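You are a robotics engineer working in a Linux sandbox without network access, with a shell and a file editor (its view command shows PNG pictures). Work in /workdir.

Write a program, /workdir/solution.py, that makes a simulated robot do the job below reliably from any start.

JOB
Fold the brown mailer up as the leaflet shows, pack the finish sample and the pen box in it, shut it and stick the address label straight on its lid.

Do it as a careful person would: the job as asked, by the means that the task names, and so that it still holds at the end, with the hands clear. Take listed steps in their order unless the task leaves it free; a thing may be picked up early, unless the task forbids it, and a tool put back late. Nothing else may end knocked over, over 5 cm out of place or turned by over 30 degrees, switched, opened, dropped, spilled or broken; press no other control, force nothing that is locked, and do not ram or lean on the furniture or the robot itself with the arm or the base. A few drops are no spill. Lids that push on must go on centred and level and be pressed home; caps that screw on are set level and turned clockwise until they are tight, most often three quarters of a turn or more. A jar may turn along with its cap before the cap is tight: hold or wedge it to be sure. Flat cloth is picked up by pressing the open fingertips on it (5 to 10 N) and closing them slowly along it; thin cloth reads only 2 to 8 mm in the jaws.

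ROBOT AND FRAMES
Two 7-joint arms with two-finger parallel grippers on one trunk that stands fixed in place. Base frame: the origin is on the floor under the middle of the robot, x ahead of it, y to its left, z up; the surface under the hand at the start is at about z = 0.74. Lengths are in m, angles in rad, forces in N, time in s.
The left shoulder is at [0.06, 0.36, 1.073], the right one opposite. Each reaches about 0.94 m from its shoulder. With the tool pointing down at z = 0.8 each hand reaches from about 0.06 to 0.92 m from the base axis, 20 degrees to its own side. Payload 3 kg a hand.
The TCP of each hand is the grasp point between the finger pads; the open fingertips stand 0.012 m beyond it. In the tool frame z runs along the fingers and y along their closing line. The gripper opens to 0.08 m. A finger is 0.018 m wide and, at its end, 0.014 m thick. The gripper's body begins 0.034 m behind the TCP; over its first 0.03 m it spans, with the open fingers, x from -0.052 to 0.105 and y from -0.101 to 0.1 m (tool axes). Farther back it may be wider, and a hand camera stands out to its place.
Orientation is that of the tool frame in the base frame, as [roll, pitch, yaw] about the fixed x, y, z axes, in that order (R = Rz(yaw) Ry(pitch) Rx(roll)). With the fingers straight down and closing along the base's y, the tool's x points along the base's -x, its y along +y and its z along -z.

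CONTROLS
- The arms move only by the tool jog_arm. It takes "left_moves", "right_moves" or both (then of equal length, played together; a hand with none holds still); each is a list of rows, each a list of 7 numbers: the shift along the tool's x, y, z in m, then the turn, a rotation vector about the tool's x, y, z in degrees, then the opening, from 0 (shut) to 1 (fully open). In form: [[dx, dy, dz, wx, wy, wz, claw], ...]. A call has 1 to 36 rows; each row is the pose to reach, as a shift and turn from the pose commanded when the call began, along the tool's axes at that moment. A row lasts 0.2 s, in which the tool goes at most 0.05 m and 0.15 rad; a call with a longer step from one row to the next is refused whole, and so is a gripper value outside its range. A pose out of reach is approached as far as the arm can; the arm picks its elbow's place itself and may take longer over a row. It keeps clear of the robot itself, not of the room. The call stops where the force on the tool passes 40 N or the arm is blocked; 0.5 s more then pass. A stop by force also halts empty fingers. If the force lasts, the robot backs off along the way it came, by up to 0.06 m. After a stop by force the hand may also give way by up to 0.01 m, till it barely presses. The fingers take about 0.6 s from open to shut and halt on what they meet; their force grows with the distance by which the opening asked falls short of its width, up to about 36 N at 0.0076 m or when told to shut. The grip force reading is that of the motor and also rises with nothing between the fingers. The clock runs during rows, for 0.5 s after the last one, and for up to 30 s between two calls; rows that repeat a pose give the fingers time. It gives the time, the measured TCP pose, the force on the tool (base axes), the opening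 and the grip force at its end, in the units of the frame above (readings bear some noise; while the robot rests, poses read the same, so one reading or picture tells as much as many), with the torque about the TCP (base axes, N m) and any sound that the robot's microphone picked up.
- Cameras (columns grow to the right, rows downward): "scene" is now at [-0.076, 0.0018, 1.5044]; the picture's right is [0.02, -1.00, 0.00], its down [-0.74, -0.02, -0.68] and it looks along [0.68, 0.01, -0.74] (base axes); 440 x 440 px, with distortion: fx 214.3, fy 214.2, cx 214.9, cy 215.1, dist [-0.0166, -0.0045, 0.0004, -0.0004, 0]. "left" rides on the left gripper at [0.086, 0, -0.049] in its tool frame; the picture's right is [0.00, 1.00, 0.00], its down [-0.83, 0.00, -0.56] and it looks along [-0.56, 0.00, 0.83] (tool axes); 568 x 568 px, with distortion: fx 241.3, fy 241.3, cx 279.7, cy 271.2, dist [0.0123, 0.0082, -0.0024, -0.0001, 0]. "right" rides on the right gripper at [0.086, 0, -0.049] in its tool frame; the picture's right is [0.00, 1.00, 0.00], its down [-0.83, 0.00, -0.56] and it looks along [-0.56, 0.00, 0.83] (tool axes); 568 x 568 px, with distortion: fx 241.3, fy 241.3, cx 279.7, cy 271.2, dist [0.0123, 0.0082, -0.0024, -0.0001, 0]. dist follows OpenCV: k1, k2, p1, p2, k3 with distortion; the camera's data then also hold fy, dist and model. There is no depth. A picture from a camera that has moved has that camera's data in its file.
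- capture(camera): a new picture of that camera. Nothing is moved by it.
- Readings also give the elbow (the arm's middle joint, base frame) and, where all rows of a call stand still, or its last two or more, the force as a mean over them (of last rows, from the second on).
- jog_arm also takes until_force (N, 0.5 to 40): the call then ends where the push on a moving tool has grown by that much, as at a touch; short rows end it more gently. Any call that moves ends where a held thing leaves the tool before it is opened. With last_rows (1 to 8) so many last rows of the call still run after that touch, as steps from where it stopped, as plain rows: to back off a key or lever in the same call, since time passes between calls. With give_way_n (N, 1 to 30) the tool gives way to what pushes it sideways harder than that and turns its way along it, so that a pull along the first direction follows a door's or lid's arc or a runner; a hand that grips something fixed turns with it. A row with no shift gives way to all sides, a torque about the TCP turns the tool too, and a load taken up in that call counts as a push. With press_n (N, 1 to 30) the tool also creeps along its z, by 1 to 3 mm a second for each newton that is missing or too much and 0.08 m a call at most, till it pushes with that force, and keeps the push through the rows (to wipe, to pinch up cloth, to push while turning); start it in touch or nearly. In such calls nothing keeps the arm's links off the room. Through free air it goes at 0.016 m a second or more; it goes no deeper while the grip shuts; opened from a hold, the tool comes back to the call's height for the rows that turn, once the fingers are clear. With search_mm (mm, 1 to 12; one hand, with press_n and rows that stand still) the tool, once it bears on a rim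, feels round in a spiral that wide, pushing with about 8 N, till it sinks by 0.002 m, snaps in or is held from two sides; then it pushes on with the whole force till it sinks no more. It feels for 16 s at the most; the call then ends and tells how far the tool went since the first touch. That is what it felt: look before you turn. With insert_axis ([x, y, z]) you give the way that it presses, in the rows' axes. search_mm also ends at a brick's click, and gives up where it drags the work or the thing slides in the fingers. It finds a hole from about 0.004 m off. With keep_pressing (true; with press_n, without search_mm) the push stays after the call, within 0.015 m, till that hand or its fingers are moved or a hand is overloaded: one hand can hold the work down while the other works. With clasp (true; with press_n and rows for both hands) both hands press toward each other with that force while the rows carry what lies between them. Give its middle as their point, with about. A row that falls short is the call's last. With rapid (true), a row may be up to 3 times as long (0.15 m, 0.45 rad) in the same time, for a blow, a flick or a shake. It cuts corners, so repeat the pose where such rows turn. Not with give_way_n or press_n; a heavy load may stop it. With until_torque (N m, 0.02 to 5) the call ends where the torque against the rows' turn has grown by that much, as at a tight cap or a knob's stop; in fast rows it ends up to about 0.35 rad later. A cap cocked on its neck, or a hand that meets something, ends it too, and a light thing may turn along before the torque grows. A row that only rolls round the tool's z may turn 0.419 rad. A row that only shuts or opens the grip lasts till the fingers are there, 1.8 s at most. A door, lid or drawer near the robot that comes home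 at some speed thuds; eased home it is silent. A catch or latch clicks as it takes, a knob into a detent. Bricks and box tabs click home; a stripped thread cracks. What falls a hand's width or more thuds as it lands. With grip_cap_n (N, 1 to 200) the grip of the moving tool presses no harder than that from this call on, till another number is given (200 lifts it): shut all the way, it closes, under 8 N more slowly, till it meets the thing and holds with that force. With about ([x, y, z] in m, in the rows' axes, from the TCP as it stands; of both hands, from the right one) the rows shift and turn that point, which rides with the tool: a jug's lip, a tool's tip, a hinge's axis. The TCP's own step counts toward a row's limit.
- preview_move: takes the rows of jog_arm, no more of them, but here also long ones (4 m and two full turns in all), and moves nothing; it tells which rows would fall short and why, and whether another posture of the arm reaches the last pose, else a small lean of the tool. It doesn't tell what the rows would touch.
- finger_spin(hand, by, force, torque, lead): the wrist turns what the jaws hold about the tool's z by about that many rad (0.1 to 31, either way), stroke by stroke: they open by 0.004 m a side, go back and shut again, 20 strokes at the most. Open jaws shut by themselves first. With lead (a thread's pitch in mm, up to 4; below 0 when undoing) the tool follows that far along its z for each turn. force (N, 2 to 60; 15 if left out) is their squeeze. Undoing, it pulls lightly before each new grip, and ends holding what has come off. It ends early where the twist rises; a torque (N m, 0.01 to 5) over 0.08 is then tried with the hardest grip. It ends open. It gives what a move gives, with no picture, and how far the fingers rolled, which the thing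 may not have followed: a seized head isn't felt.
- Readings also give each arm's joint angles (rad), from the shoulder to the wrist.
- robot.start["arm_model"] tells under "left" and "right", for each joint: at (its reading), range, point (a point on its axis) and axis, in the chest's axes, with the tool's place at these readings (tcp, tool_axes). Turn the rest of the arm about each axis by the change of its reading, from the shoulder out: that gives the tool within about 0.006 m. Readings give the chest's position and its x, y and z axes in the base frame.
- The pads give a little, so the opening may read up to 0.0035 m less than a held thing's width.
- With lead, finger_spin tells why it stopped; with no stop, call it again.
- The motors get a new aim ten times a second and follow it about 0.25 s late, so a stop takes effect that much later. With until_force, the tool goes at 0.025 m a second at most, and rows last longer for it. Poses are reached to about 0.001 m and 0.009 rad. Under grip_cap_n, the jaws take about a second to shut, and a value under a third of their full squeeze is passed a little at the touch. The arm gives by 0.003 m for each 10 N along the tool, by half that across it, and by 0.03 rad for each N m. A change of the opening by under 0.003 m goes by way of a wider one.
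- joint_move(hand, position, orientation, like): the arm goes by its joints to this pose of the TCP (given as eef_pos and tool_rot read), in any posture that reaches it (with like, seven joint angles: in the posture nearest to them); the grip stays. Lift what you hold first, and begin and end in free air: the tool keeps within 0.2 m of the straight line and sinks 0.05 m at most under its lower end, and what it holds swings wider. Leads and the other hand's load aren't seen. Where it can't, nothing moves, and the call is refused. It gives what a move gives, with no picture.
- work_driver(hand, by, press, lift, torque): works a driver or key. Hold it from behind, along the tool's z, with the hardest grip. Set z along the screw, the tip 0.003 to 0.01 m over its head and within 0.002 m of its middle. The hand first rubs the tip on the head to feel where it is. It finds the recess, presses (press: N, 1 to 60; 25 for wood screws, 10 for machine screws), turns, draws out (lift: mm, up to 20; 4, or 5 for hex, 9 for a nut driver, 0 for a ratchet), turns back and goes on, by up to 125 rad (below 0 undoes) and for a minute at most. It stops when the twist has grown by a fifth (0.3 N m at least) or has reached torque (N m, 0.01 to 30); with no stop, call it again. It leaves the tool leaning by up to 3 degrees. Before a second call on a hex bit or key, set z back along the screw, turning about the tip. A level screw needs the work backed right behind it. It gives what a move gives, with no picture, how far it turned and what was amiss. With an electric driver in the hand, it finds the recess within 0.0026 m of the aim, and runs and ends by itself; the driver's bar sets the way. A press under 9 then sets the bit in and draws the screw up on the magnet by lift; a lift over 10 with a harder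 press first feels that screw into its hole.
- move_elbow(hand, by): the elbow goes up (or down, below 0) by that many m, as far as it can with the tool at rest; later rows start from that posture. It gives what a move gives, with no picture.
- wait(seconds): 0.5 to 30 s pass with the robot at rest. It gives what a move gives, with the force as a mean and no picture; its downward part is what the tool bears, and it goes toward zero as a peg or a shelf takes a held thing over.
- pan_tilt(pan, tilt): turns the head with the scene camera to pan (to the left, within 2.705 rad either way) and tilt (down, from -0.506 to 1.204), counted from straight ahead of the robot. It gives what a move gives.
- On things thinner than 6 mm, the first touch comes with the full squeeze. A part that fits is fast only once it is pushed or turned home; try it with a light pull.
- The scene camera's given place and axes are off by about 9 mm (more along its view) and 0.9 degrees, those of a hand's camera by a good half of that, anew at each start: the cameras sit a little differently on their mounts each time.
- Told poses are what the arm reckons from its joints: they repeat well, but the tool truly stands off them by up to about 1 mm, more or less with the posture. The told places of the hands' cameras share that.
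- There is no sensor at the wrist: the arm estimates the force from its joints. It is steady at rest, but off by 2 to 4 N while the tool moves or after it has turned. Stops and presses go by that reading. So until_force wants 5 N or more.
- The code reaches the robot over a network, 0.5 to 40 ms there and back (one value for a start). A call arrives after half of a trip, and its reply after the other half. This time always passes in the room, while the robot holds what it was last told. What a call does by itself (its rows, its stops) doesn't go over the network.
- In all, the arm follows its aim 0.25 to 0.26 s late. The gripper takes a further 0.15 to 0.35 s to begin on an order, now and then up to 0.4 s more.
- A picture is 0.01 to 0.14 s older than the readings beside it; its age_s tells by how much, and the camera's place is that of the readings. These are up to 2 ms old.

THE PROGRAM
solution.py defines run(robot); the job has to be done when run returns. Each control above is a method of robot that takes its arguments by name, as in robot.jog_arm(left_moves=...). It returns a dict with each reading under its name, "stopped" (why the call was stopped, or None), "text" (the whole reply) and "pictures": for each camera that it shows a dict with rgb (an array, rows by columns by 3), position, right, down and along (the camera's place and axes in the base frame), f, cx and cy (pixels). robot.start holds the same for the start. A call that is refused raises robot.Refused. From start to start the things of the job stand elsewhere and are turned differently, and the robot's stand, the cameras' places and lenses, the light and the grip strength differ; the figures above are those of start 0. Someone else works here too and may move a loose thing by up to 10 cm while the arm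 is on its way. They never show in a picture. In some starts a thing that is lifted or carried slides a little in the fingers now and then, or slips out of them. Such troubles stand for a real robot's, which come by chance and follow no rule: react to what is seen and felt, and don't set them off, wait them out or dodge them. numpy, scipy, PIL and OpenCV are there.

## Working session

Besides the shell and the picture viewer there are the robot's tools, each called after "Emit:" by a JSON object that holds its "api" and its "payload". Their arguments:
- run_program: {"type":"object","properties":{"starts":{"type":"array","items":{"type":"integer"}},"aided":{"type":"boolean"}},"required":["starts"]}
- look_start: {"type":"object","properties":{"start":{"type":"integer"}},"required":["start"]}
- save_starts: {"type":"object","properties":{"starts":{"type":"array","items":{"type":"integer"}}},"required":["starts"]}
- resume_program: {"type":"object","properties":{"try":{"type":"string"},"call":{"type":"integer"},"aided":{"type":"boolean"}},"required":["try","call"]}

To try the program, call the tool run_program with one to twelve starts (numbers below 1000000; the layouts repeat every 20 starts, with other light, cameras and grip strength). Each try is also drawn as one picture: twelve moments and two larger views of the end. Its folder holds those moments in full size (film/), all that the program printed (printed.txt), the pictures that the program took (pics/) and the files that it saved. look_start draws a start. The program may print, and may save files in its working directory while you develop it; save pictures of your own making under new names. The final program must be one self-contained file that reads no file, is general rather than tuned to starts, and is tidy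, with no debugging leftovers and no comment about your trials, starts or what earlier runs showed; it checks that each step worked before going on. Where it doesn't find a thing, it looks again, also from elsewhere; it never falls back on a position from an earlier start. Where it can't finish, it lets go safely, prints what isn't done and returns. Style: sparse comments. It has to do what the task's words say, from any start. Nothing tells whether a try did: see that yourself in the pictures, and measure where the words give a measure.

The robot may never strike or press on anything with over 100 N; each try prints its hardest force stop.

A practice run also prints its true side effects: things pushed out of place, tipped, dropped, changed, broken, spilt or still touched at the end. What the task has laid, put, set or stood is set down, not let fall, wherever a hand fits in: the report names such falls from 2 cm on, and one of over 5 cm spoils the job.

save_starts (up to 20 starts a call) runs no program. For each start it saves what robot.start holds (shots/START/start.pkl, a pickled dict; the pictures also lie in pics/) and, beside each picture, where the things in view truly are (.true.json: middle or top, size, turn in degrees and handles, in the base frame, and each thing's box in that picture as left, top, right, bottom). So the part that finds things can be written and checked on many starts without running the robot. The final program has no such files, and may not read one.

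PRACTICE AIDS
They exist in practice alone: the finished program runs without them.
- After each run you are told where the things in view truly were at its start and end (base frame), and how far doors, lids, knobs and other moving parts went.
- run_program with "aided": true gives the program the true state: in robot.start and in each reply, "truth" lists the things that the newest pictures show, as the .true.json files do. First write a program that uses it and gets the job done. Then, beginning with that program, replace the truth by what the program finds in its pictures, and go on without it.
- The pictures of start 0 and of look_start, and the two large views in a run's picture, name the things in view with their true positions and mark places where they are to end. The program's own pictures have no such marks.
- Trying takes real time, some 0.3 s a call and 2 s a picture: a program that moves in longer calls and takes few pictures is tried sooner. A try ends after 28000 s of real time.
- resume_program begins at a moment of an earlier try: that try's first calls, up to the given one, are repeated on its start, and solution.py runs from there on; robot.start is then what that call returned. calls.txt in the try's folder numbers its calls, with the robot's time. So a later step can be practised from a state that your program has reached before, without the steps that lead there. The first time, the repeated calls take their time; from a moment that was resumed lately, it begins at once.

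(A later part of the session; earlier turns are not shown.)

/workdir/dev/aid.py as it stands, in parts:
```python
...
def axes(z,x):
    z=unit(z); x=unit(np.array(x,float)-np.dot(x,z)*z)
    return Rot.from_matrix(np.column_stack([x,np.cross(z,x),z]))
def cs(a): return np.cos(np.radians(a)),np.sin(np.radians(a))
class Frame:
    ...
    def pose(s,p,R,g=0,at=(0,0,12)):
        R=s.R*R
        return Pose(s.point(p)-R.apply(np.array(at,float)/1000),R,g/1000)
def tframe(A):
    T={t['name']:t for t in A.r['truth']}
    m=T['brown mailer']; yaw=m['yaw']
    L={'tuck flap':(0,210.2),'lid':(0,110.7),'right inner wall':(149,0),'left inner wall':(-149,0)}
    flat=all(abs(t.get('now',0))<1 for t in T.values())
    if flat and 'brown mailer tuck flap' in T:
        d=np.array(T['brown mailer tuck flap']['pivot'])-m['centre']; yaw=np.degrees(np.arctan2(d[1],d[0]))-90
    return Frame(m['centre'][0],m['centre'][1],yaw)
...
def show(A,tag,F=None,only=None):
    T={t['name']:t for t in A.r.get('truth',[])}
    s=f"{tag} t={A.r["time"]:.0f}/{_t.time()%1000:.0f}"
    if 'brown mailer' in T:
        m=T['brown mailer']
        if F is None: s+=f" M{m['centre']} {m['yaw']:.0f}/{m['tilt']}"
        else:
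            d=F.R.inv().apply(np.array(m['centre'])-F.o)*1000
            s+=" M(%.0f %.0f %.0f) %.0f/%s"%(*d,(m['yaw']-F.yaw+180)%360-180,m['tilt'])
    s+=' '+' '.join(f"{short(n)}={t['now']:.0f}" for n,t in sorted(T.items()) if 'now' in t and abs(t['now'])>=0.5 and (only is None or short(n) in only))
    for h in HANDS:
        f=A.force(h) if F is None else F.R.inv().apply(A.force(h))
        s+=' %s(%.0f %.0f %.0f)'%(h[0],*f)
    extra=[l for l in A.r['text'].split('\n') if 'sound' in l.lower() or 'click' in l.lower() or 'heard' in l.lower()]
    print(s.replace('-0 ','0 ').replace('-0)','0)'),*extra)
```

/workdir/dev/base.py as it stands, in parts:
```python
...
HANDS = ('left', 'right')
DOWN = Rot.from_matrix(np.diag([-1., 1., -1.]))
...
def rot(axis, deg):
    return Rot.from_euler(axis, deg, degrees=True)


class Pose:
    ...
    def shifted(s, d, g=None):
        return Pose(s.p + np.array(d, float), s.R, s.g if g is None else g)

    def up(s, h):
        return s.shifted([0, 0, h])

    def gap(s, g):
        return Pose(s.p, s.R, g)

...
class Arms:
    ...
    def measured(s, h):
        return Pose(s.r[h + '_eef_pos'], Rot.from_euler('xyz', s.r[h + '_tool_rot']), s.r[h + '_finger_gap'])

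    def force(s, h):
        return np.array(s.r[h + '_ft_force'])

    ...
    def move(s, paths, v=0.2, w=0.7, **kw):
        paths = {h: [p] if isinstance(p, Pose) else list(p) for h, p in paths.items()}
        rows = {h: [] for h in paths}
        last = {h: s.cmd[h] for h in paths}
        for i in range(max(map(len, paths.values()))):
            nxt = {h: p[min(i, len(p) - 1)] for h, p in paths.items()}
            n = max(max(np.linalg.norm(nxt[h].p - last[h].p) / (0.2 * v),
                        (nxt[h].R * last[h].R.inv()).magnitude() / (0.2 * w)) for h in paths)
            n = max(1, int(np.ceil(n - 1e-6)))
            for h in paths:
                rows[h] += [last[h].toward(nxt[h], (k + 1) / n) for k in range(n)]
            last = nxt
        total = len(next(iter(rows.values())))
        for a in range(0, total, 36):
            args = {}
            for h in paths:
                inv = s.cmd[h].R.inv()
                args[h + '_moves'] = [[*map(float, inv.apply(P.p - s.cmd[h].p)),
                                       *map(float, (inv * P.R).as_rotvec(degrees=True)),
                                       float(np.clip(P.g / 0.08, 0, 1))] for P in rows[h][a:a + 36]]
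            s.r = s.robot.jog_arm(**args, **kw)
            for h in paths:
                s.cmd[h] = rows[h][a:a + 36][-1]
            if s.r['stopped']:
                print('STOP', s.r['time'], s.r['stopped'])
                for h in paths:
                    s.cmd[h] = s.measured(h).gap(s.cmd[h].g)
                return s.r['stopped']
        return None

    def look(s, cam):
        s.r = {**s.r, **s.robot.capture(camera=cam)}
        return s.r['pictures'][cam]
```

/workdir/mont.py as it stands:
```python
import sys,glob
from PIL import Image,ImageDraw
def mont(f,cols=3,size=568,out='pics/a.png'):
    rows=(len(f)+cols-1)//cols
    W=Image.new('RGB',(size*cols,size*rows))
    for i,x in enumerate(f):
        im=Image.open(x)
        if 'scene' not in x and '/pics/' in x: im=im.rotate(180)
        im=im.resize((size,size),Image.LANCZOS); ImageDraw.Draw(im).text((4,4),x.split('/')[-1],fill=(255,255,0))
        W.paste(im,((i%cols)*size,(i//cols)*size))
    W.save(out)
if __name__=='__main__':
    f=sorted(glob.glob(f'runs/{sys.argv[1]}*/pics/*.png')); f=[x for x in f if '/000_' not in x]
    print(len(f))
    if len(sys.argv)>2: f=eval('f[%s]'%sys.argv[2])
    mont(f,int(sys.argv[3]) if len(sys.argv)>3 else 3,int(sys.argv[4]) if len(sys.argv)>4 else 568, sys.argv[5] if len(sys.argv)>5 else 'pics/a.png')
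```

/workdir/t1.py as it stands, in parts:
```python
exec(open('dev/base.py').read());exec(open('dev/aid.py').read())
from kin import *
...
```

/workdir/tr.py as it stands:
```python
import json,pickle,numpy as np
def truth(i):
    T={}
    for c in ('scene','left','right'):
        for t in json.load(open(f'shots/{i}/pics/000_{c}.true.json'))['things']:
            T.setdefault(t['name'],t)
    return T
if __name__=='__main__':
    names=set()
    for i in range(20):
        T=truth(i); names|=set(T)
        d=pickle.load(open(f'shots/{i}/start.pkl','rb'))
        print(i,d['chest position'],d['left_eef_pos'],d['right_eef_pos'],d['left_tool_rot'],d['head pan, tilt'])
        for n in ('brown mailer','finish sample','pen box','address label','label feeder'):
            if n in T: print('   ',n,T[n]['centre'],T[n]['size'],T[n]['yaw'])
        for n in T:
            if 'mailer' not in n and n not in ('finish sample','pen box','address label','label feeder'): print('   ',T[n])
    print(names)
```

View /workdir/pics/a.png

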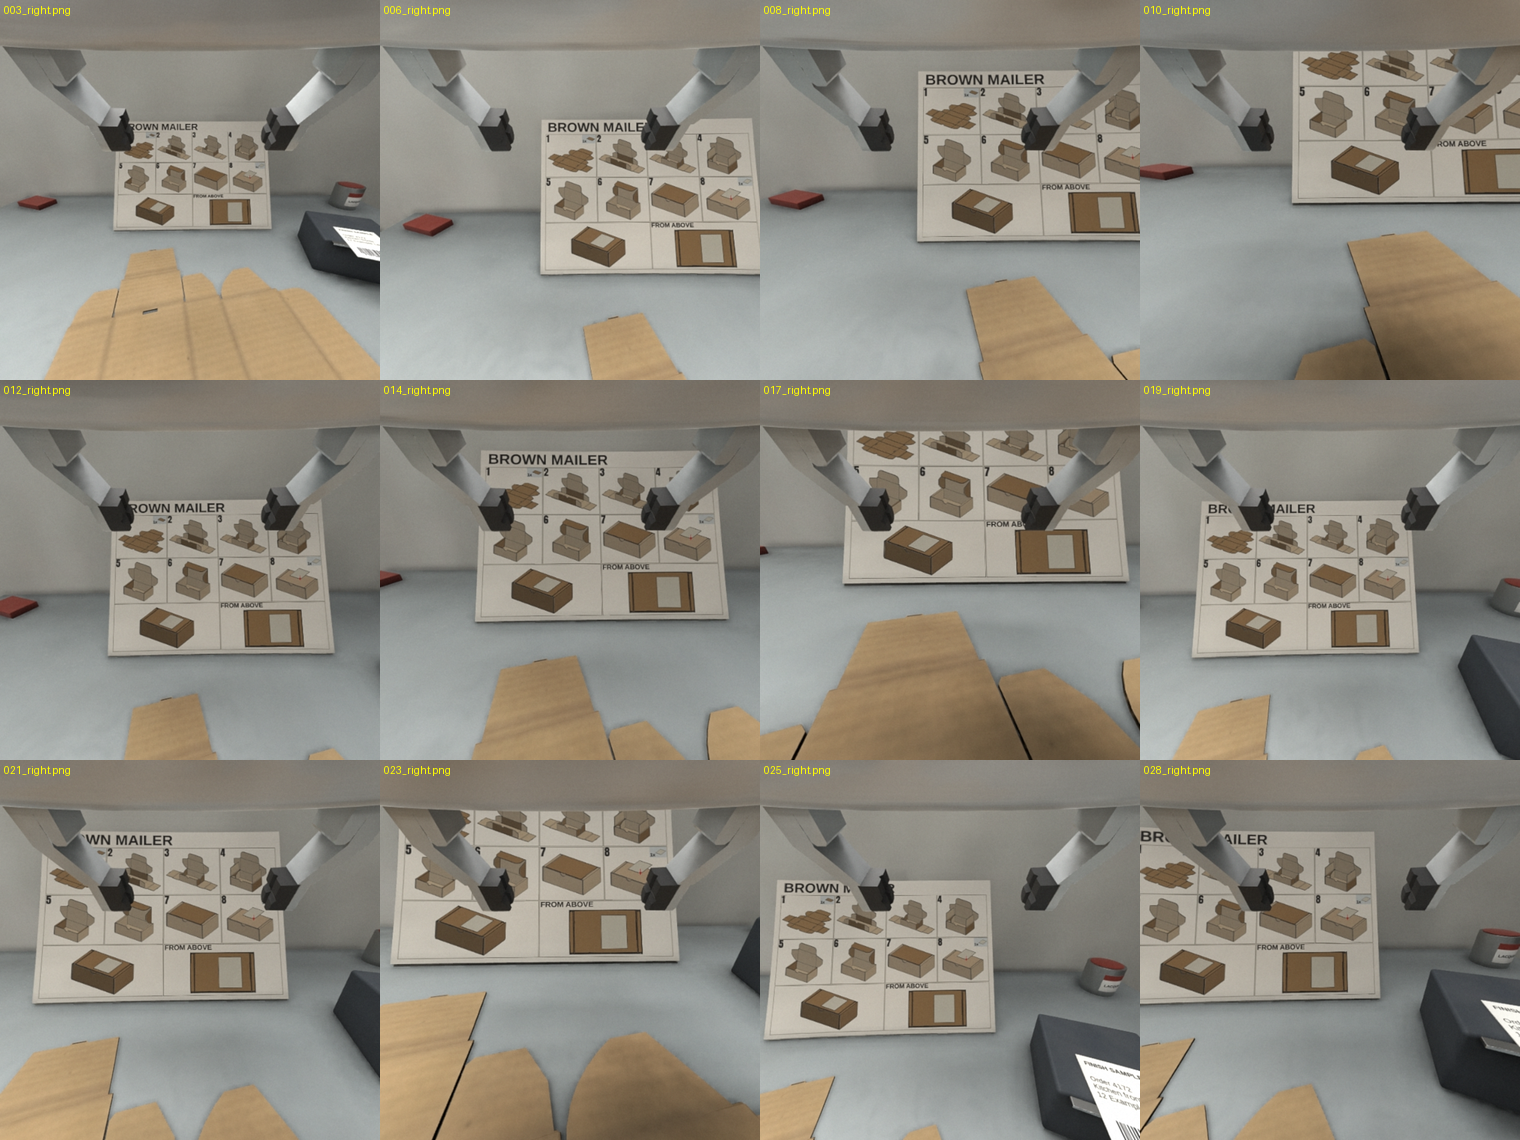

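View /workdir/pics/b.png

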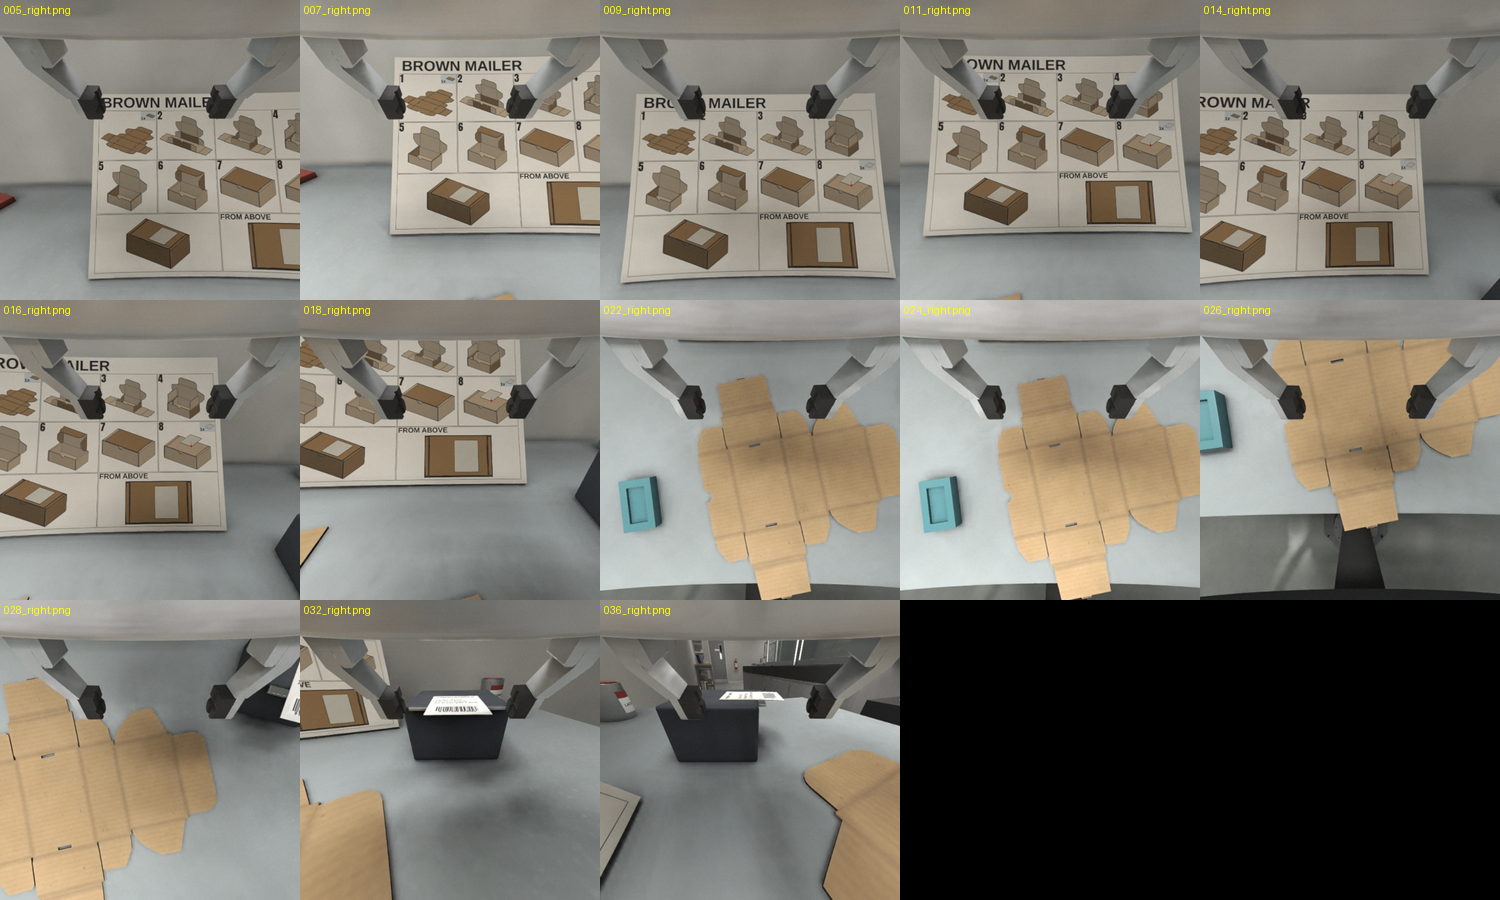

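```bash
cd /workdir && python - <<'E'
s=open('dev/base.py').read()
s=s.replace("""                for h in paths:
                    s.cmd[h] = s.measured(h).gap(s.cmd[h].g)""","""                for h in HANDS:
                    s.cmd[h] = s.measured(h).gap(s.cmd[h].g)""")
open('dev/base.py','w').write(s)
s=open('dev/aid.py').read()
s=s.replace("""        s+=' %s(%.0f %.0f %.0f)'%(h[0],*f)""","""        s+=' %s(%.0f %.0f %.0f|%.1f)'%(h[0],*f,A.r[h+'_finger_gap']*1000)""").replace("""/{_t.time()%1000:.0f}""","")
open('dev/aid.py','w').write(s)
E
cat > mk.sh <<'E'
#!/bin/bash
cd /workdir; cat dev/base.py dev/aid.py "$@" > solution.py; python -m py_compile solution.py
E
chmod +x mk.sh
cat > dev/s1.py <<'E'
def plumb(az): 
    c,s=cs(az); return axes([0,0,-1],[c,s,0])
def land(A,h,P,high=0.08,near=0.008):
    A.move({h:[P.up(high),P.up(near)]}); return A.move({h:P},v=0.015)
def chain(F,a,lid,flap,r=18,g=0,pull=0):
    p=np.array([51.5,1.5])+59.2*np.array(cs(a))+(99.5+pull)*np.array(cs(a+lid))+r*np.array(cs(a+lid+flap))
    return F.pose([0,*p],rot('x',a+lid+flap-90)*plumb(180),g)
def back_wall(A,F):
    h='left'; R0=plumb(180); sgn=np.sign(R0.apply([0,1,0])[1])
    def P(a,r,lean,g):
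        c,s=cs(a); return F.pose([0,210.2+r*c+1.5*s,1.5+r*s-1.5*c],rot('x',-lean)*R0,g,(0,sgn*g/2,12))
    H=F.pose([180,0,-3],plumb(0),60)
    A.move({'left':P(0,58,3,80).up(0.1),'right':H.up(0.1)},v=0.24,w=0.74)
    A.look('scene')
    A.move({'left':P(0,58,3,80).up(0.005),'right':H.up(0.011)})
    A.move({'left':P(0,58,3,80).up(-0.0005),'right':H},v=0.015); show(A,'down',F)
    A.move({h:P(0,50.8,3,80).up(-0.0005)},v=0.015); show(A,'push',F)
    A.move({h:[P(a,50.8,3,80) for a in range(5,31,5)]},v=0.05); show(A,'30',F)
    A.move({h:[P(40,50,10,70),P(50,48,15,60),P(60,42,20,50),P(70,35,20,30),P(70,18,20,20)]},v=0.06); show(A,'70',F)
    A.move({h:[chain(F,0,0,70)]*4}); show(A,'grip',F); A.look('left'); A.look('scene')
    last=0
    for top in (30,60,90,120,140,150):
        A.move({h:[chain(F,a,0,max(0,70-a)) for a in range(last+5,top+1,5)]},v=0.12); show(A,top,F); last=top
    A.r=A.robot.wait(seconds=4); show(A,'held',F); A.look('right'); A.look('scene')
    A.move({h:[chain(F,a,0,np.interp(a,[80,120],[20,0])) for a in range(145,79,-5)]},v=0.15); show(A,'back',F)
    A.move({h:[A.cmd[h].gap(0.05)]*3+[A.cmd[h].gap(0.05).up(0.07)]}); show(A,'free',F)
def front_wall(A,F):
    h='left'; R0=plumb(180); sgn=np.sign(R0.apply([0,1,0])[1])
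    def P(a,r,lean=-2):
        c,s=cs(a); return F.pose([-30,-51.5-r*c-1.5*s,1.5+r*s-1.5*c],rot('x',-lean)*R0,80,(0,sgn*54,12))
    A.move({h:[F.pose([-30,-150,270],R0,80),P(0,65).up(0.05),P(0,65,2).up(0.005)]})
    A.move({h:[P(0,65,2).up(-0.001),P(0,56,2).up(-0.001)]},v=0.015); show(A,'push',F)
    A.move({h:[P(a,56,2) for a in range(5,46,5)]},v=0.05); show(A,'45',F)
    A.move({h:[P(a,np.interp(a,[45,90],[56,46]),2) for a in range(50,91,10)]},v=0.06); show(A,'90',F)
    A.move({h:[P(a,46,2) for a in range(95,156,10)]},v=0.06); show(A,'155',F)
    A.r=A.robot.wait(seconds=4)
    A.move({h:[P(a,50,2) for a in range(145,64,-20)]+[P(60,80,2).up(0.1)]},v=0.1); A.look('left'); show(A,'free',F)
E
cat > dev/e3.py <<'E'
def drags(A,F):
    h='right'
    A.move({'left':Pose([0.45,0.4,1.0],DOWN,0.08)})
    def yaw():
        A.look('scene'); G=tframe(A); print('  at',np.round(G.o[:2],3),round(G.yaw,1)); return G
    for tilt in (25,):
        R=F.R.inv()*rot('y',tilt)*DOWN
        P=F.pose([0,80,1],R,0,(-8.8,0,12)); land(A,h,P); show(A,'down',F)
        A.move({h:P.shifted([0,0.02,0])},v=0.04); show(A,'drag20',F); A.move({h:A.cmd[h].up(0.1)}); F=yaw()
    # wing pinch
    def grip(F,g): return F.pose([113,164,-0.5],plumb(-16),g)
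    land(A,h,grip(F,80)); show(A,'down',F)
    A.move({h:[grip(F,0)]*8},grip_cap_n=8); show(A,'pinch',F); A.look(h)
    G=[Frame(F.o[0]+0.002*k,F.o[1],F.yaw+3*k) for k in range(11)]
    A.move({h:[grip(f,0) for f in G]},v=0.06); show(A,'turned',G[-1])
    A.move({h:[grip(G[-1],80)]*3+[grip(G[-1],80).up(0.1)]},grip_cap_n=200); print('want',G[-1].o,G[-1].yaw); F=yaw()
    # spread
    def grip(F,g): return F.pose([136,105,-0.5],plumb(26),g)
    land(A,h,grip(F,60)); show(A,'down',F)
    A.move({h:[grip(F,80)]*6}); show(A,'spread',F); A.look(h)
    G=[Frame(F.o[0]-0.002*k,F.o[1],F.yaw+3*k) for k in range(11)]
    A.move({h:[grip(f,80) for f in G]},v=0.06); show(A,'turned',G[-1])
    A.move({h:[grip(G[-1],70)]*3+[grip(G[-1],70).up(0.1)]}); print('want',G[-1].o,G[-1].yaw); F=yaw()
def run(robot):
    A=Arms(robot); F=tframe(A)
    if F.o[0]>0.52: return drags(A,F)
    back_wall(A,F); front_wall(A,F)
E
./mk.sh dev/s1.py dev/e3.py
```

```text
(no output)
```

Emit:
{"api": "run_program", "payload": {"starts": [0,8], "aided": true}}

```text
start 0: the program ran to its end; ended at 36 s after 20 calls; force stops 0; side effects: none; picture: runs/011_start0/film.png
truly, at the start (base frame, m): brown mailer middle [0.529, 0.032, 0.741], turned -169.0 degrees; finish sample middle [0.499, 0.256, 0.748], turned -172.0 degrees; brown mailer inside top [0.53, 0.028, 0.743], turned -169.0 degrees; pen box middle [0.533, 0.404, 0.748], turned 164.0 degrees; address label middle [0.674, -0.309, 0.815], turned -107.0 degrees; brown mailer tuck flap middle [0.576, -0.199, 0.741], turned to -0.0 degrees (shut 90.0, open 0.0); brown mailer lid middle [0.561, -0.125, 0.741], turned to -0.0 degrees (shut 90.0, open 0.0); brown mailer right lid wing middle [0.47, -0.144, 0.741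], turned to 0.0 degrees (shut 90.0, open 0.0); brown mailer left lid wing middle [0.653, -0.106, 0.741], turned to 0.0 degrees (shut 90.0, open 0.0); brown mailer back wall middle [0.546, -0.047, 0.741], turned to -0.0 degrees (shut 90.0, open 0.0); brown mailer right back ear middle [0.445, -0.066, 0.741], turned to 0.0 degrees (shut 90.0, open 0.0); label feeder middle [0.715, -0.322, 0.777], turned -107.0 degrees; brown mailer left back ear middle [0.646, -0.025, 0.741], turned to 0.0 degrees (shut 90.0, open 0.0); brown mailer right outer wall middle [0.419, 0.01, 0.741], turned to -0.0 degrees (shut 90.0, open 0.0); brown mailer right wall top middle [0.386, 0.003, 0.741], turned to -0.0 degrees (shut 90.0, open 0.0); brown mailer left outer wall middle [0.64, 0.055, 0.741], turned to -0.0 degrees (shut 90.0, open 0.0)
truly, at the end (base frame, m): brown mailer middle [0.555, 0.068, 0.742], turned -124.0 degrees; finish sample middle [0.499, 0.256, 0.748], turned -172.0 degrees; brown mailer inside top [0.558, 0.066, 0.743], turned -124.0 degrees; pen box middle [0.533, 0.404, 0.748], turned 164.0 degrees; address label middle [0.674, -0.309, 0.815], turned -107.0 degrees; brown mailer right back ear middle [0.564, -0.062, 0.742], turned to 0.1 degrees (shut 90.0, open 0.0); brown mailer right lid wing middle [0.636, -0.099, 0.742], turned to -0.0 degrees (shut 90.0, open 0.0); brown mailer right wall top middle [0.474, -0.053, 0.742], turned to 0.0 degrees (shut 90.0, open 0.0); brown mailer right outer wall middle [0.492, -0.026, 0.742], turned to 0.0 degrees (shut 90.0, open 0.0); brown mailer right inner wall middle [0.456, -0.08, 0.742], turned to 0.0 degrees (shut 90.0, open 0.0); brown mailer back wall middle [0.622, 0.023, 0.742], turned to -0.0 degrees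 (shut 90.0, open 0.0); brown mailer lid middle [0.688, -0.021, 0.742], turned to 0.0 degrees (shut 90.0, open 0.0); brown mailer tuck flap middle [0.751, -0.063, 0.742], turned to 0.2 degrees (shut 90.0, open 0.0); brown mailer right front ear middle [0.432, 0.027, 0.742], turned to 0.0 degrees (shut 90.0, open 0.0); brown mailer left lid wing middle [0.74, 0.056, 0.742], turned to 0.1 degrees (shut 90.0, open 0.0); brown mailer left back ear middle [0.678, 0.109, 0.742], turned to 0.1 degrees (shut 90.0, open 0.0)
truly, parts that move: brown mailer tuck flap turns from 90 (shut) to 0 (open) degrees: -0 at the start, -0 to 0.2 on the way, 0.2 at the end; brown mailer lid turns from 90 (shut) to 0 (open) degrees: -0 at the start, -0 to 0.1 on the way, 0 at the end; brown mailer right lid wing turns from 90 (shut) to 0 (open) degrees: 0 at the start, -0.2 to 0.1 on the way, -0 at the end; brown mailer left lid wing turns from 90 (shut) to 0 (open) degrees: 0 at the start, 0 to 0.1 on the way, 0.1 at the end; brown mailer back wall turns from 90 (shut) to 0 (open) degrees: -0 at the start, -0 to -0 on the way, -0 at the end; brown mailer right back ear turns from 90 (shut) to 0 (open) degrees: 0 at the start, 0 to 0.1 on the way, 0.1 at the end; brown mailer left back ear turns from 90 (shut) to 0 (open) degrees: 0 at the start, 0 to 0.1 on the way, 0.1 at the end; brown mailer right outer wall turns from 90 (shut) to 0 (open) degrees: -0 at the start, -0 to -0 on the way, 0 at the end
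down t=5 M(-1 0 1) -1/0  l(0 -1 0|80.0) r(1 3 5|0.0)
drag20 t=6 M(-4 -14 2) 0/0  l(0 0 -0|80.0) r(-1 4 6|0.0)
  at [0.529 0.046] -168.2
down t=10 M(-1 0 2) 0/0  l(1 1 -1|80.0) r(1 3 7|79.4)
pinch t=17 M(0 -1 2) 0/0  l(0 0 -1|80.0) r(3 3 11|0.0)
turned t=22 M(-3 0 2) -2/0  l(-1 -1 -1|80.0) r(5 -2 12|0.0)
want [0.549 0.046 0.74 ] -138.2094990979686
  at [0.551 0.056] -141.4
down t=28 M(-1 1 2) -1/0  l(0 -1 0|80.0) r(2 -1 6|59.8)
spread t=31 M(-1 1 2) 0/0  l(-1 0 -0|80.0) r(-1 0 -1|80.0)
turned t=34 M(-19 19 2) -12/0  l(-1 -1 -0|80.0) r(3 0 8|79.7)
want [0.531 0.056 0.74 ] -111.3828225263712
  at [0.555 0.068] -123.9

start 8: the program ran to its end; ended at 52 s after 29 calls; force stops 1, the hardest at 40 N; side effects: parcel right inner is still touched; picture: runs/011_start8/film.png
truly, at the start (base frame, m): brown mailer middle [0.437, 0.114, 0.741], turned -88.0 degrees; finish sample middle [0.316, 0.323, 0.748], turned -167.0 degrees; brown mailer inside top [0.441, 0.114, 0.743], turned -88.0 degrees; pen box middle [0.512, 0.422, 0.748], turned 5.0 degrees; address label middle [0.455, -0.362, 0.815], turned -57.0 degrees; brown mailer left inner wall middle [0.431, 0.292, 0.741], turned to -0.0 degrees (shut 90.0, open 0.0); brown mailer left wall top middle [0.432, 0.26, 0.741], turned to -0.0 degrees (shut 90.0, open 0.0); brown mailer right inner wall middle [0.442, -0.064, 0.741], turned to -0.0 degrees (shut 90.0, open 0.0); brown mailer left outer wall middle [0.433, 0.227, 0.741], turned to -0.0 degrees (shut 90.0, open 0.0); brown mailer right wall top middle [0.441, -0.032, 0.741], turned to -0.0 degrees (shut 90.0, open 0.0); brown mailer right outer wall middle [0.44, 0.001, 0.741], turned to -0.0 degrees (shut 90.0, open 0.0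); brown mailer left front ear middle [0.354, 0.214, 0.741], turned to -0.0 degrees (shut 90.0, open 0.0); brown mailer left back ear middle [0.513, 0.219, 0.741], turned to 0.0 degrees (shut 90.0, open 0.0); brown mailer right back ear middle [0.52, 0.014, 0.741], turned to 0.0 degrees (shut 90.0, open 0.0); brown mailer right front ear middle [0.361, 0.009, 0.741], turned to -0.0 degrees (shut 90.0, open 0.0); brown mailer right lid wing middle [0.6, 0.025, 0.741], turned to 0.0 degrees (shut 90.0, open 0.0)
truly, at the end (base frame, m): brown mailer middle [0.438, 0.114, 0.742], turned -88.0 degrees; finish sample middle [0.316, 0.323, 0.748], turned -167.0 degrees; brown mailer inside top [0.442, 0.115, 0.743], turned -88.0 degrees; pen box middle [0.512, 0.422, 0.748], turned 5.0 degrees; address label middle [0.455, -0.362, 0.815], turned -57.0 degrees; brown mailer right inner wall middle [0.443, -0.063, 0.741], turned to 0.2 degrees (shut 90.0, open 0.0); brown mailer right wall top middle [0.442, -0.031, 0.741], turned to -0.2 degrees (shut 90.0, open 0.0); brown mailer right outer wall middle [0.441, 0.002, 0.742], turned to -0.0 degrees (shut 90.0, open 0.0); brown mailer right back ear middle [0.521, 0.014, 0.742], turned to -0.0 degrees (shut 90.0, open 0.0); brown mailer right front ear middle [0.361, 0.01, 0.742], turned to 0.0 degrees (shut 90.0, open 0.0); brown mailer right lid wing middle [0.601, 0.026, 0.742], turned to 0.0 degrees (shut 90.0, open 0.0); brown mailer back wall middle [0.519, 0.117, 0.742], turned to -0.0 degrees (shut 90.0, open 0.0); brown mailer front wall middle [0.357, 0.112, 0.742], turned to 0.8 degrees (shut 90.0, open 0.0); brown mailer left front ear middle [0.355, 0.214, 0.742], turned to 0.0 degrees (shut 90.0, open 0.0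); brown mailer lid middle [0.598, 0.119, 0.742], turned to 0.0 degrees (shut 90.0, open 0.0); brown mailer left outer wall middle [0.434, 0.227, 0.742], turned to 0.0 degrees (shut 90.0, open 0.0)
truly, parts that move: brown mailer left inner wall turns from 90 (shut) to 0 (open) degrees: -0 at the start, -0 to -0 on the way, -0 at the end; brown mailer left wall top turns from 90 (shut) to 0 (open) degrees: -0 at the start, -0 to -0 on the way, -0 at the end; brown mailer right inner wall turns from 90 (shut) to 0 (open) degrees: -0 at the start, -0 to 0.3 on the way, 0.2 at the end; brown mailer left outer wall turns from 90 (shut) to 0 (open) degrees: -0 at the start, -0 to -0 on the way, 0 at the end; brown mailer right wall top turns from 90 (shut) to 0 (open) degrees: -0 at the start, -0.3 to -0 on the way, -0.2 at the end; brown mailer right outer wall turns from 90 (shut) to 0 (open) degrees: -0 at the start, -0 to -0 on the way, -0 at the end; brown mailer left front ear turns from 90 (shut) to 0 (open) degrees: -0 at the start, -0 to -0 on the way, 0 at the end; brown mailer left back ear turns from 90 (shut) to 0 (open) degrees: 0 at the start, 0 to 0 on the way, 0 at the end
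STOP 4.5 stopped in row 3 (left hand): the force on the tool passed its limit at 40 N (the readings are from after the stop); the commanded pose is now the measured one
down t=8 M(0 0 2) 0/0  l(1 1 -0|80.0) r(5 -5 13|60.2)
push t=9 M(0 -1 2) 0/0  l(0 9 -0|80.0) r(6 -5 14|60.2)
30 t=11 M(-1 -3 2) 1/0 TF=1 l(1 2 -1|80.0) r(5 -5 13|60.2)
70 t=13 M(-1 -2 2) 0/0 TF=1 l(3 3 -1|20.0) r(3 -6 11|60.2)
grip t=14 M(-1 -2 2) 0/0 TF=1 l(2 3 -1|0.0) r(3 -5 10|60.2)
30 t=16 M(-1 -2 2) 0/0 TF=1 l(2 2 -2|0.0) r(4 -5 10|60.2)
60 t=17 M(-1 -2 2) 0/0 TF=1 l(2 4 -2|0.0) r(4 -5 10|60.2)
90 t=19 M(-1 -2 2) 0/0  l(2 1 -2|0.0) r(3 -4 9|60.2)
120 t=21 M(-1 -2 2) 0/0  l(0 -1 0|0.0) r(3 -4 10|60.2)
140 t=22 M(-1 -2 2) 0/0  l(1 -1 -2|0.0) r(4 -4 11|60.2)
150 t=24 M(-1 -2 2) 0/0  l(1 -3 1|0.0) r(5 -3 11|60.2)
held t=28 M(-1 -2 2) 0/0  l(1 -2 -0|0.0) r(4 -2 9|60.2)
back t=32 M(-1 -2 2) 0/0  l(3 0 -1|0.0) r(4 -4 11|60.2)
free t=33 M(-1 -2 2) 0/0  l(2 2 -2|50.2) r(3 -4 9|60.2)
push t=39 M(0 1 2) 0/0  l(0 0 -2|79.6) r(4 -3 10|60.0)
45 t=42 M(0 1 2) 0/0 FW=1 l(2 2 -2|80.0) r(4 -2 10|60.0)
90 t=43 M(0 1 2) 0/0 FW=1 l(3 0 -2|80.0) r(4 -4 11|60.0)
155 t=45 M(0 1 2) 0/0 FW=1 l(2 2 -1|80.0) r(4 -3 10|60.0)
free t=52 M(0 1 2) 0/0 FW=1 l(2 2 -1|80.0) r(4 -2 10|60.0)
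```

```bash
cd /workdir && head -8 runs/011_start8/calls.txt | cut -c1-300; python - <<'E'
from mont import *
f=sorted(glob.glob('runs/011_start0/pics/*right.png'))[1:]+sorted(glob.glob('runs/011_start8/film/*.png'))[1:3]+sorted(glob.glob('runs/011_start8/pics/*left.png'))[1:]
mont(f,3,480)
E
```

```text
1 3.3 s jog_arm
2 3.4 s capture
3 4.5 s jog_arm
4 8.0 s jog_arm
5 9.2 s jog_arm
6 10.9 s jog_arm
7 12.6 s jog_arm
8 13.9 s jog_arm
```

View /workdir/pics/a.png

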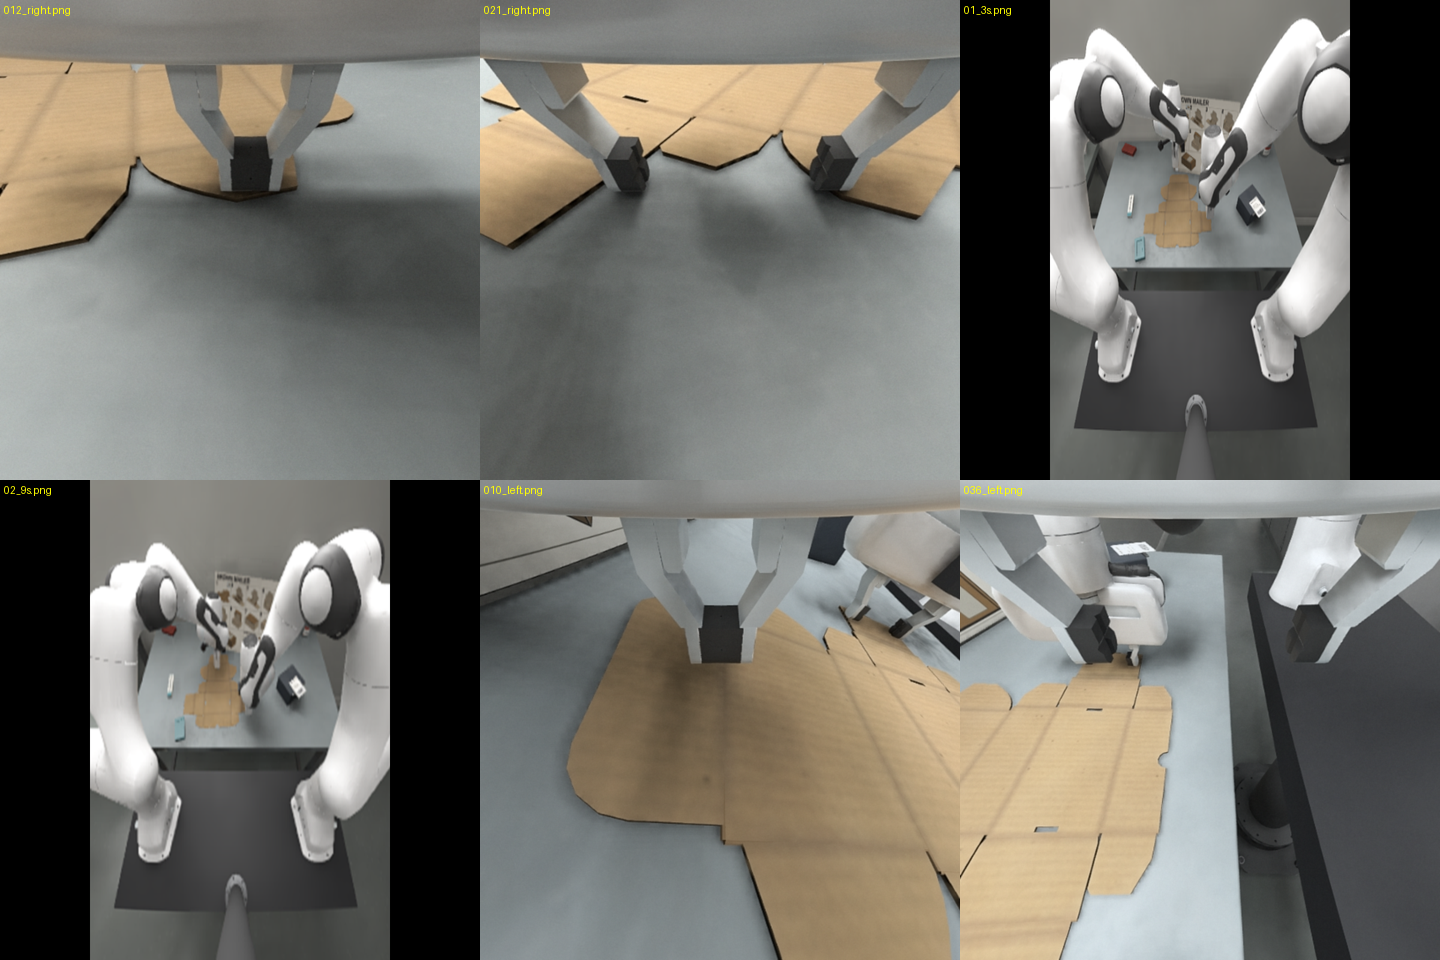

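```bash
cd /workdir && cat > dev/s1.py <<'E'
def plumb(az): 
    c,s=cs(az); return axes([0,0,-1],[c,s,0])
def land(A,h,P,high=0.08,near=0.008):
    A.move({h:[P.up(high),P.up(near)]}); return A.move({h:P},v=0.015)
def chain(F,a,lid,flap,r=18,g=0,pull=0):
    p=np.array([51.5,1.5])+59.2*np.array(cs(a))+(99.5+pull)*np.array(cs(a+lid))+r*np.array(cs(a+lid+flap))
    return F.pose([0,*p],rot('x',a+lid+flap-90)*plumb(180),g)
def back_wall(A,F):
    h='left'; R0=plumb(180); sgn=np.sign(R0.apply([0,1,0])[1])
    def P(a,r,lean,g):
        c,s=cs(a); return F.pose([0,210.2+r*c+1.5*s,1.5+r*s-1.5*c],rot('x',-lean)*R0,g,(0,sgn*g/2,12))
    A.move({'left':[F.pose([-90,-80,130],R0,80),F.pose([-90,200,130],R0,80),P(0,58,3,80).up(0.05),P(0,58,3,80).up(0.005)]},v=0.24,w=0.74)
    A.move({h:[P(0,58,3,80).up(-0.001),P(0,50.3,3,80).up(-0.001)]},v=0.015); show(A,'push',F)
    A.move({h:[P(a,50.3,3,80) for a in range(5,31,5)]},v=0.05); show(A,'30',F)
    A.move({h:[P(40,50,10,70),P(50,48,15,60),P(60,42,20,50),P(70,35,20,30),P(70,18,20,20)]},v=0.06); show(A,'70',F)
    A.move({h:[chain(F,0,0,70)]*4}); A.look('left'); show(A,'grip',F)
    last=0
    for top in (30,60,90,120,140,150):
        if top==60:
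            A.move({'right':A.cmd['right'].up(0.06)}); land(A,'right',F.pose([180,0,-5],plumb(0),66),0.06,0.012); A.look('right')
        A.move({h:[chain(F,a,0,max(0,70-a)) for a in range(last+5,top+1,5)]},v=0.12); A.look('right'); show(A,top,F); last=top
    A.r=A.robot.wait(seconds=4); show(A,'held',F)
    A.move({h:[chain(F,a,0,np.interp(a,[80,120],[20,0])) for a in range(145,79,-5)]},v=0.15); show(A,'back',F)
    A.move({h:[A.cmd[h].gap(0.05)]*3+[A.cmd[h].gap(0.05).up(0.07)]}); A.look('left'); show(A,'free',F)
def front_wall(A,F):
    h='left'; R0=plumb(180); sgn=np.sign(R0.apply([0,1,0])[1])
    def P(a,r,lean=-2):
        c,s=cs(a); return F.pose([-25,-51.5-r*c-1.5*s,1.5+r*s-1.5*c],rot('x',-lean)*R0,80,(0,sgn*54,12))
    H=F.pose([50,0,-4],rot('y',18)*plumb(0),50,(8.8,0,12))
    A.move({h:P(0,65,2).up(0.1),'right':H.up(0.1)},v=0.24,w=0.74); A.look('left')
    A.move({h:P(0,65,2).up(0.005),'right':H.up(0.012)})
    A.move({h:P(0,65,2).up(-0.001),'right':H},v=0.015)
    A.move({h:[P(0,56,2).up(-0.001)]},v=0.015); show(A,'push',F)
    A.move({h:[P(a,56,2) for a in range(5,46,5)]},v=0.05); show(A,'45',F)
    A.move({h:[P(a,np.interp(a,[45,90],[56,46]),2) for a in range(50,91,10)]},v=0.06); show(A,'90',F)
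    A.move({h:[P(a,46,2) for a in range(95,156,10)]},v=0.06); show(A,'155',F)
    A.r=A.robot.wait(seconds=4)
    A.move({h:[P(a,50,2) for a in range(145,64,-20)]+[P(60,80,2).up(0.06)]},v=0.1); A.look('left'); show(A,'free',F)
E
cat > dev/e3.py <<'E'
def drags(A,F):
    h='right'
    A.move({'left':Pose([0.45,0.4,1.0],DOWN,0.08)})
    sg=1
    for xy,g,z,v,turn in (((0,80),0,1,0.05,0),((0,80),0,-3,0.05,0),((0,80),76,1,0.05,0),((0,80),76,-3,0.05,0),((0,80),76,-1,0.015,0),((0,80),76,-1,0.15,0),((0,20),76,-1,0.05,0),((0,80),76,-1,0.05,20),((0,80),76,-5,0.05,20)):
        P=F.pose([*xy,z],plumb(90),g); land(A,h,P,0.02,0.008-z/1000); c0=tframe(A); f0=A.force(h)
        Q=P.shifted([0,0.04*sg,0]) if not turn else Pose(P.p,rot('z',turn*sg)*P.R,P.g)
        A.move({h:Q},v=v); c1=tframe(A); print(xy,g,z,v,turn,np.round((c1.o-c0.o)[:2]*1000),round(c1.yaw-c0.yaw,1),f0,A.force(h))
        A.move({h:A.cmd[h].up(0.02)}); F=tframe(A); sg=-sg
def run(robot):
    A=Arms(robot); F=tframe(A)
    if F.o[0]>0.52: return drags(A,F)
    front_wall(A,F); back_wall(A,F)
E
./mk.sh dev/s1.py dev/e3.py; python - <<'E'
from tr import *
for i in range(20):
    T=truth(i); print(i,[(n[:7],t['centre'][:2],t['yaw']) for n,t in T.items() if 'leaf' in n or n=='brown mailer'])
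E
```

```text
0 [('brown m', [0.529, 0.032], -169.0)]
1 [('brown m', [0.505, -0.067], -94.0)]
2 [('brown m', [0.436, -0.181], -116.0)]
3 [('brown m', [0.578, 0.047], 73.0)]
4 [('brown m', [0.389, 0.091], -73.0)]
5 [('brown m', [0.467, 0.005], -131.0), ('leaflet', [0.8, -0.098], -91.0)]
6 [('brown m', [0.382, -0.158], -93.0), ('leaflet', [0.778, -0.068], -88.0)]
7 [('brown m', [0.432, -0.128], -109.0)]
8 [('brown m', [0.437, 0.114], -88.0)]
9 [('brown m', [0.397, 0.09], -114.0)]
10 [('brown m', [0.44, -0.015], -151.0), ('leaflet', [0.808, -0.1], -90.0)]
11 [('brown m', [0.557, 0.035], 114.0), ('leaflet', [0.858, -0.082], -87.0)]
12 [('brown m', [0.501, -0.041], -118.0)]
13 [('brown m', [0.499, -0.042], 70.0), ('leaflet', [0.825, -0.091], -91.0)]
14 [('brown m', [0.419, 0.04], -69.0)]
15 [('brown m', [0.503, 0.001], 60.0)]
16 [('brown m', [0.455, 0.114], -66.0), ('leaflet', [0.815, 0.008], -94.0)]
17 [('brown m', [0.432, -0.067], -110.0)]
18 [('brown m', [0.514, 0.048], -153.0)]
19 [('brown m', [0.569, -0.123], 18.0), ('leaflet', [0.881, -0.007], -91.0)]
```

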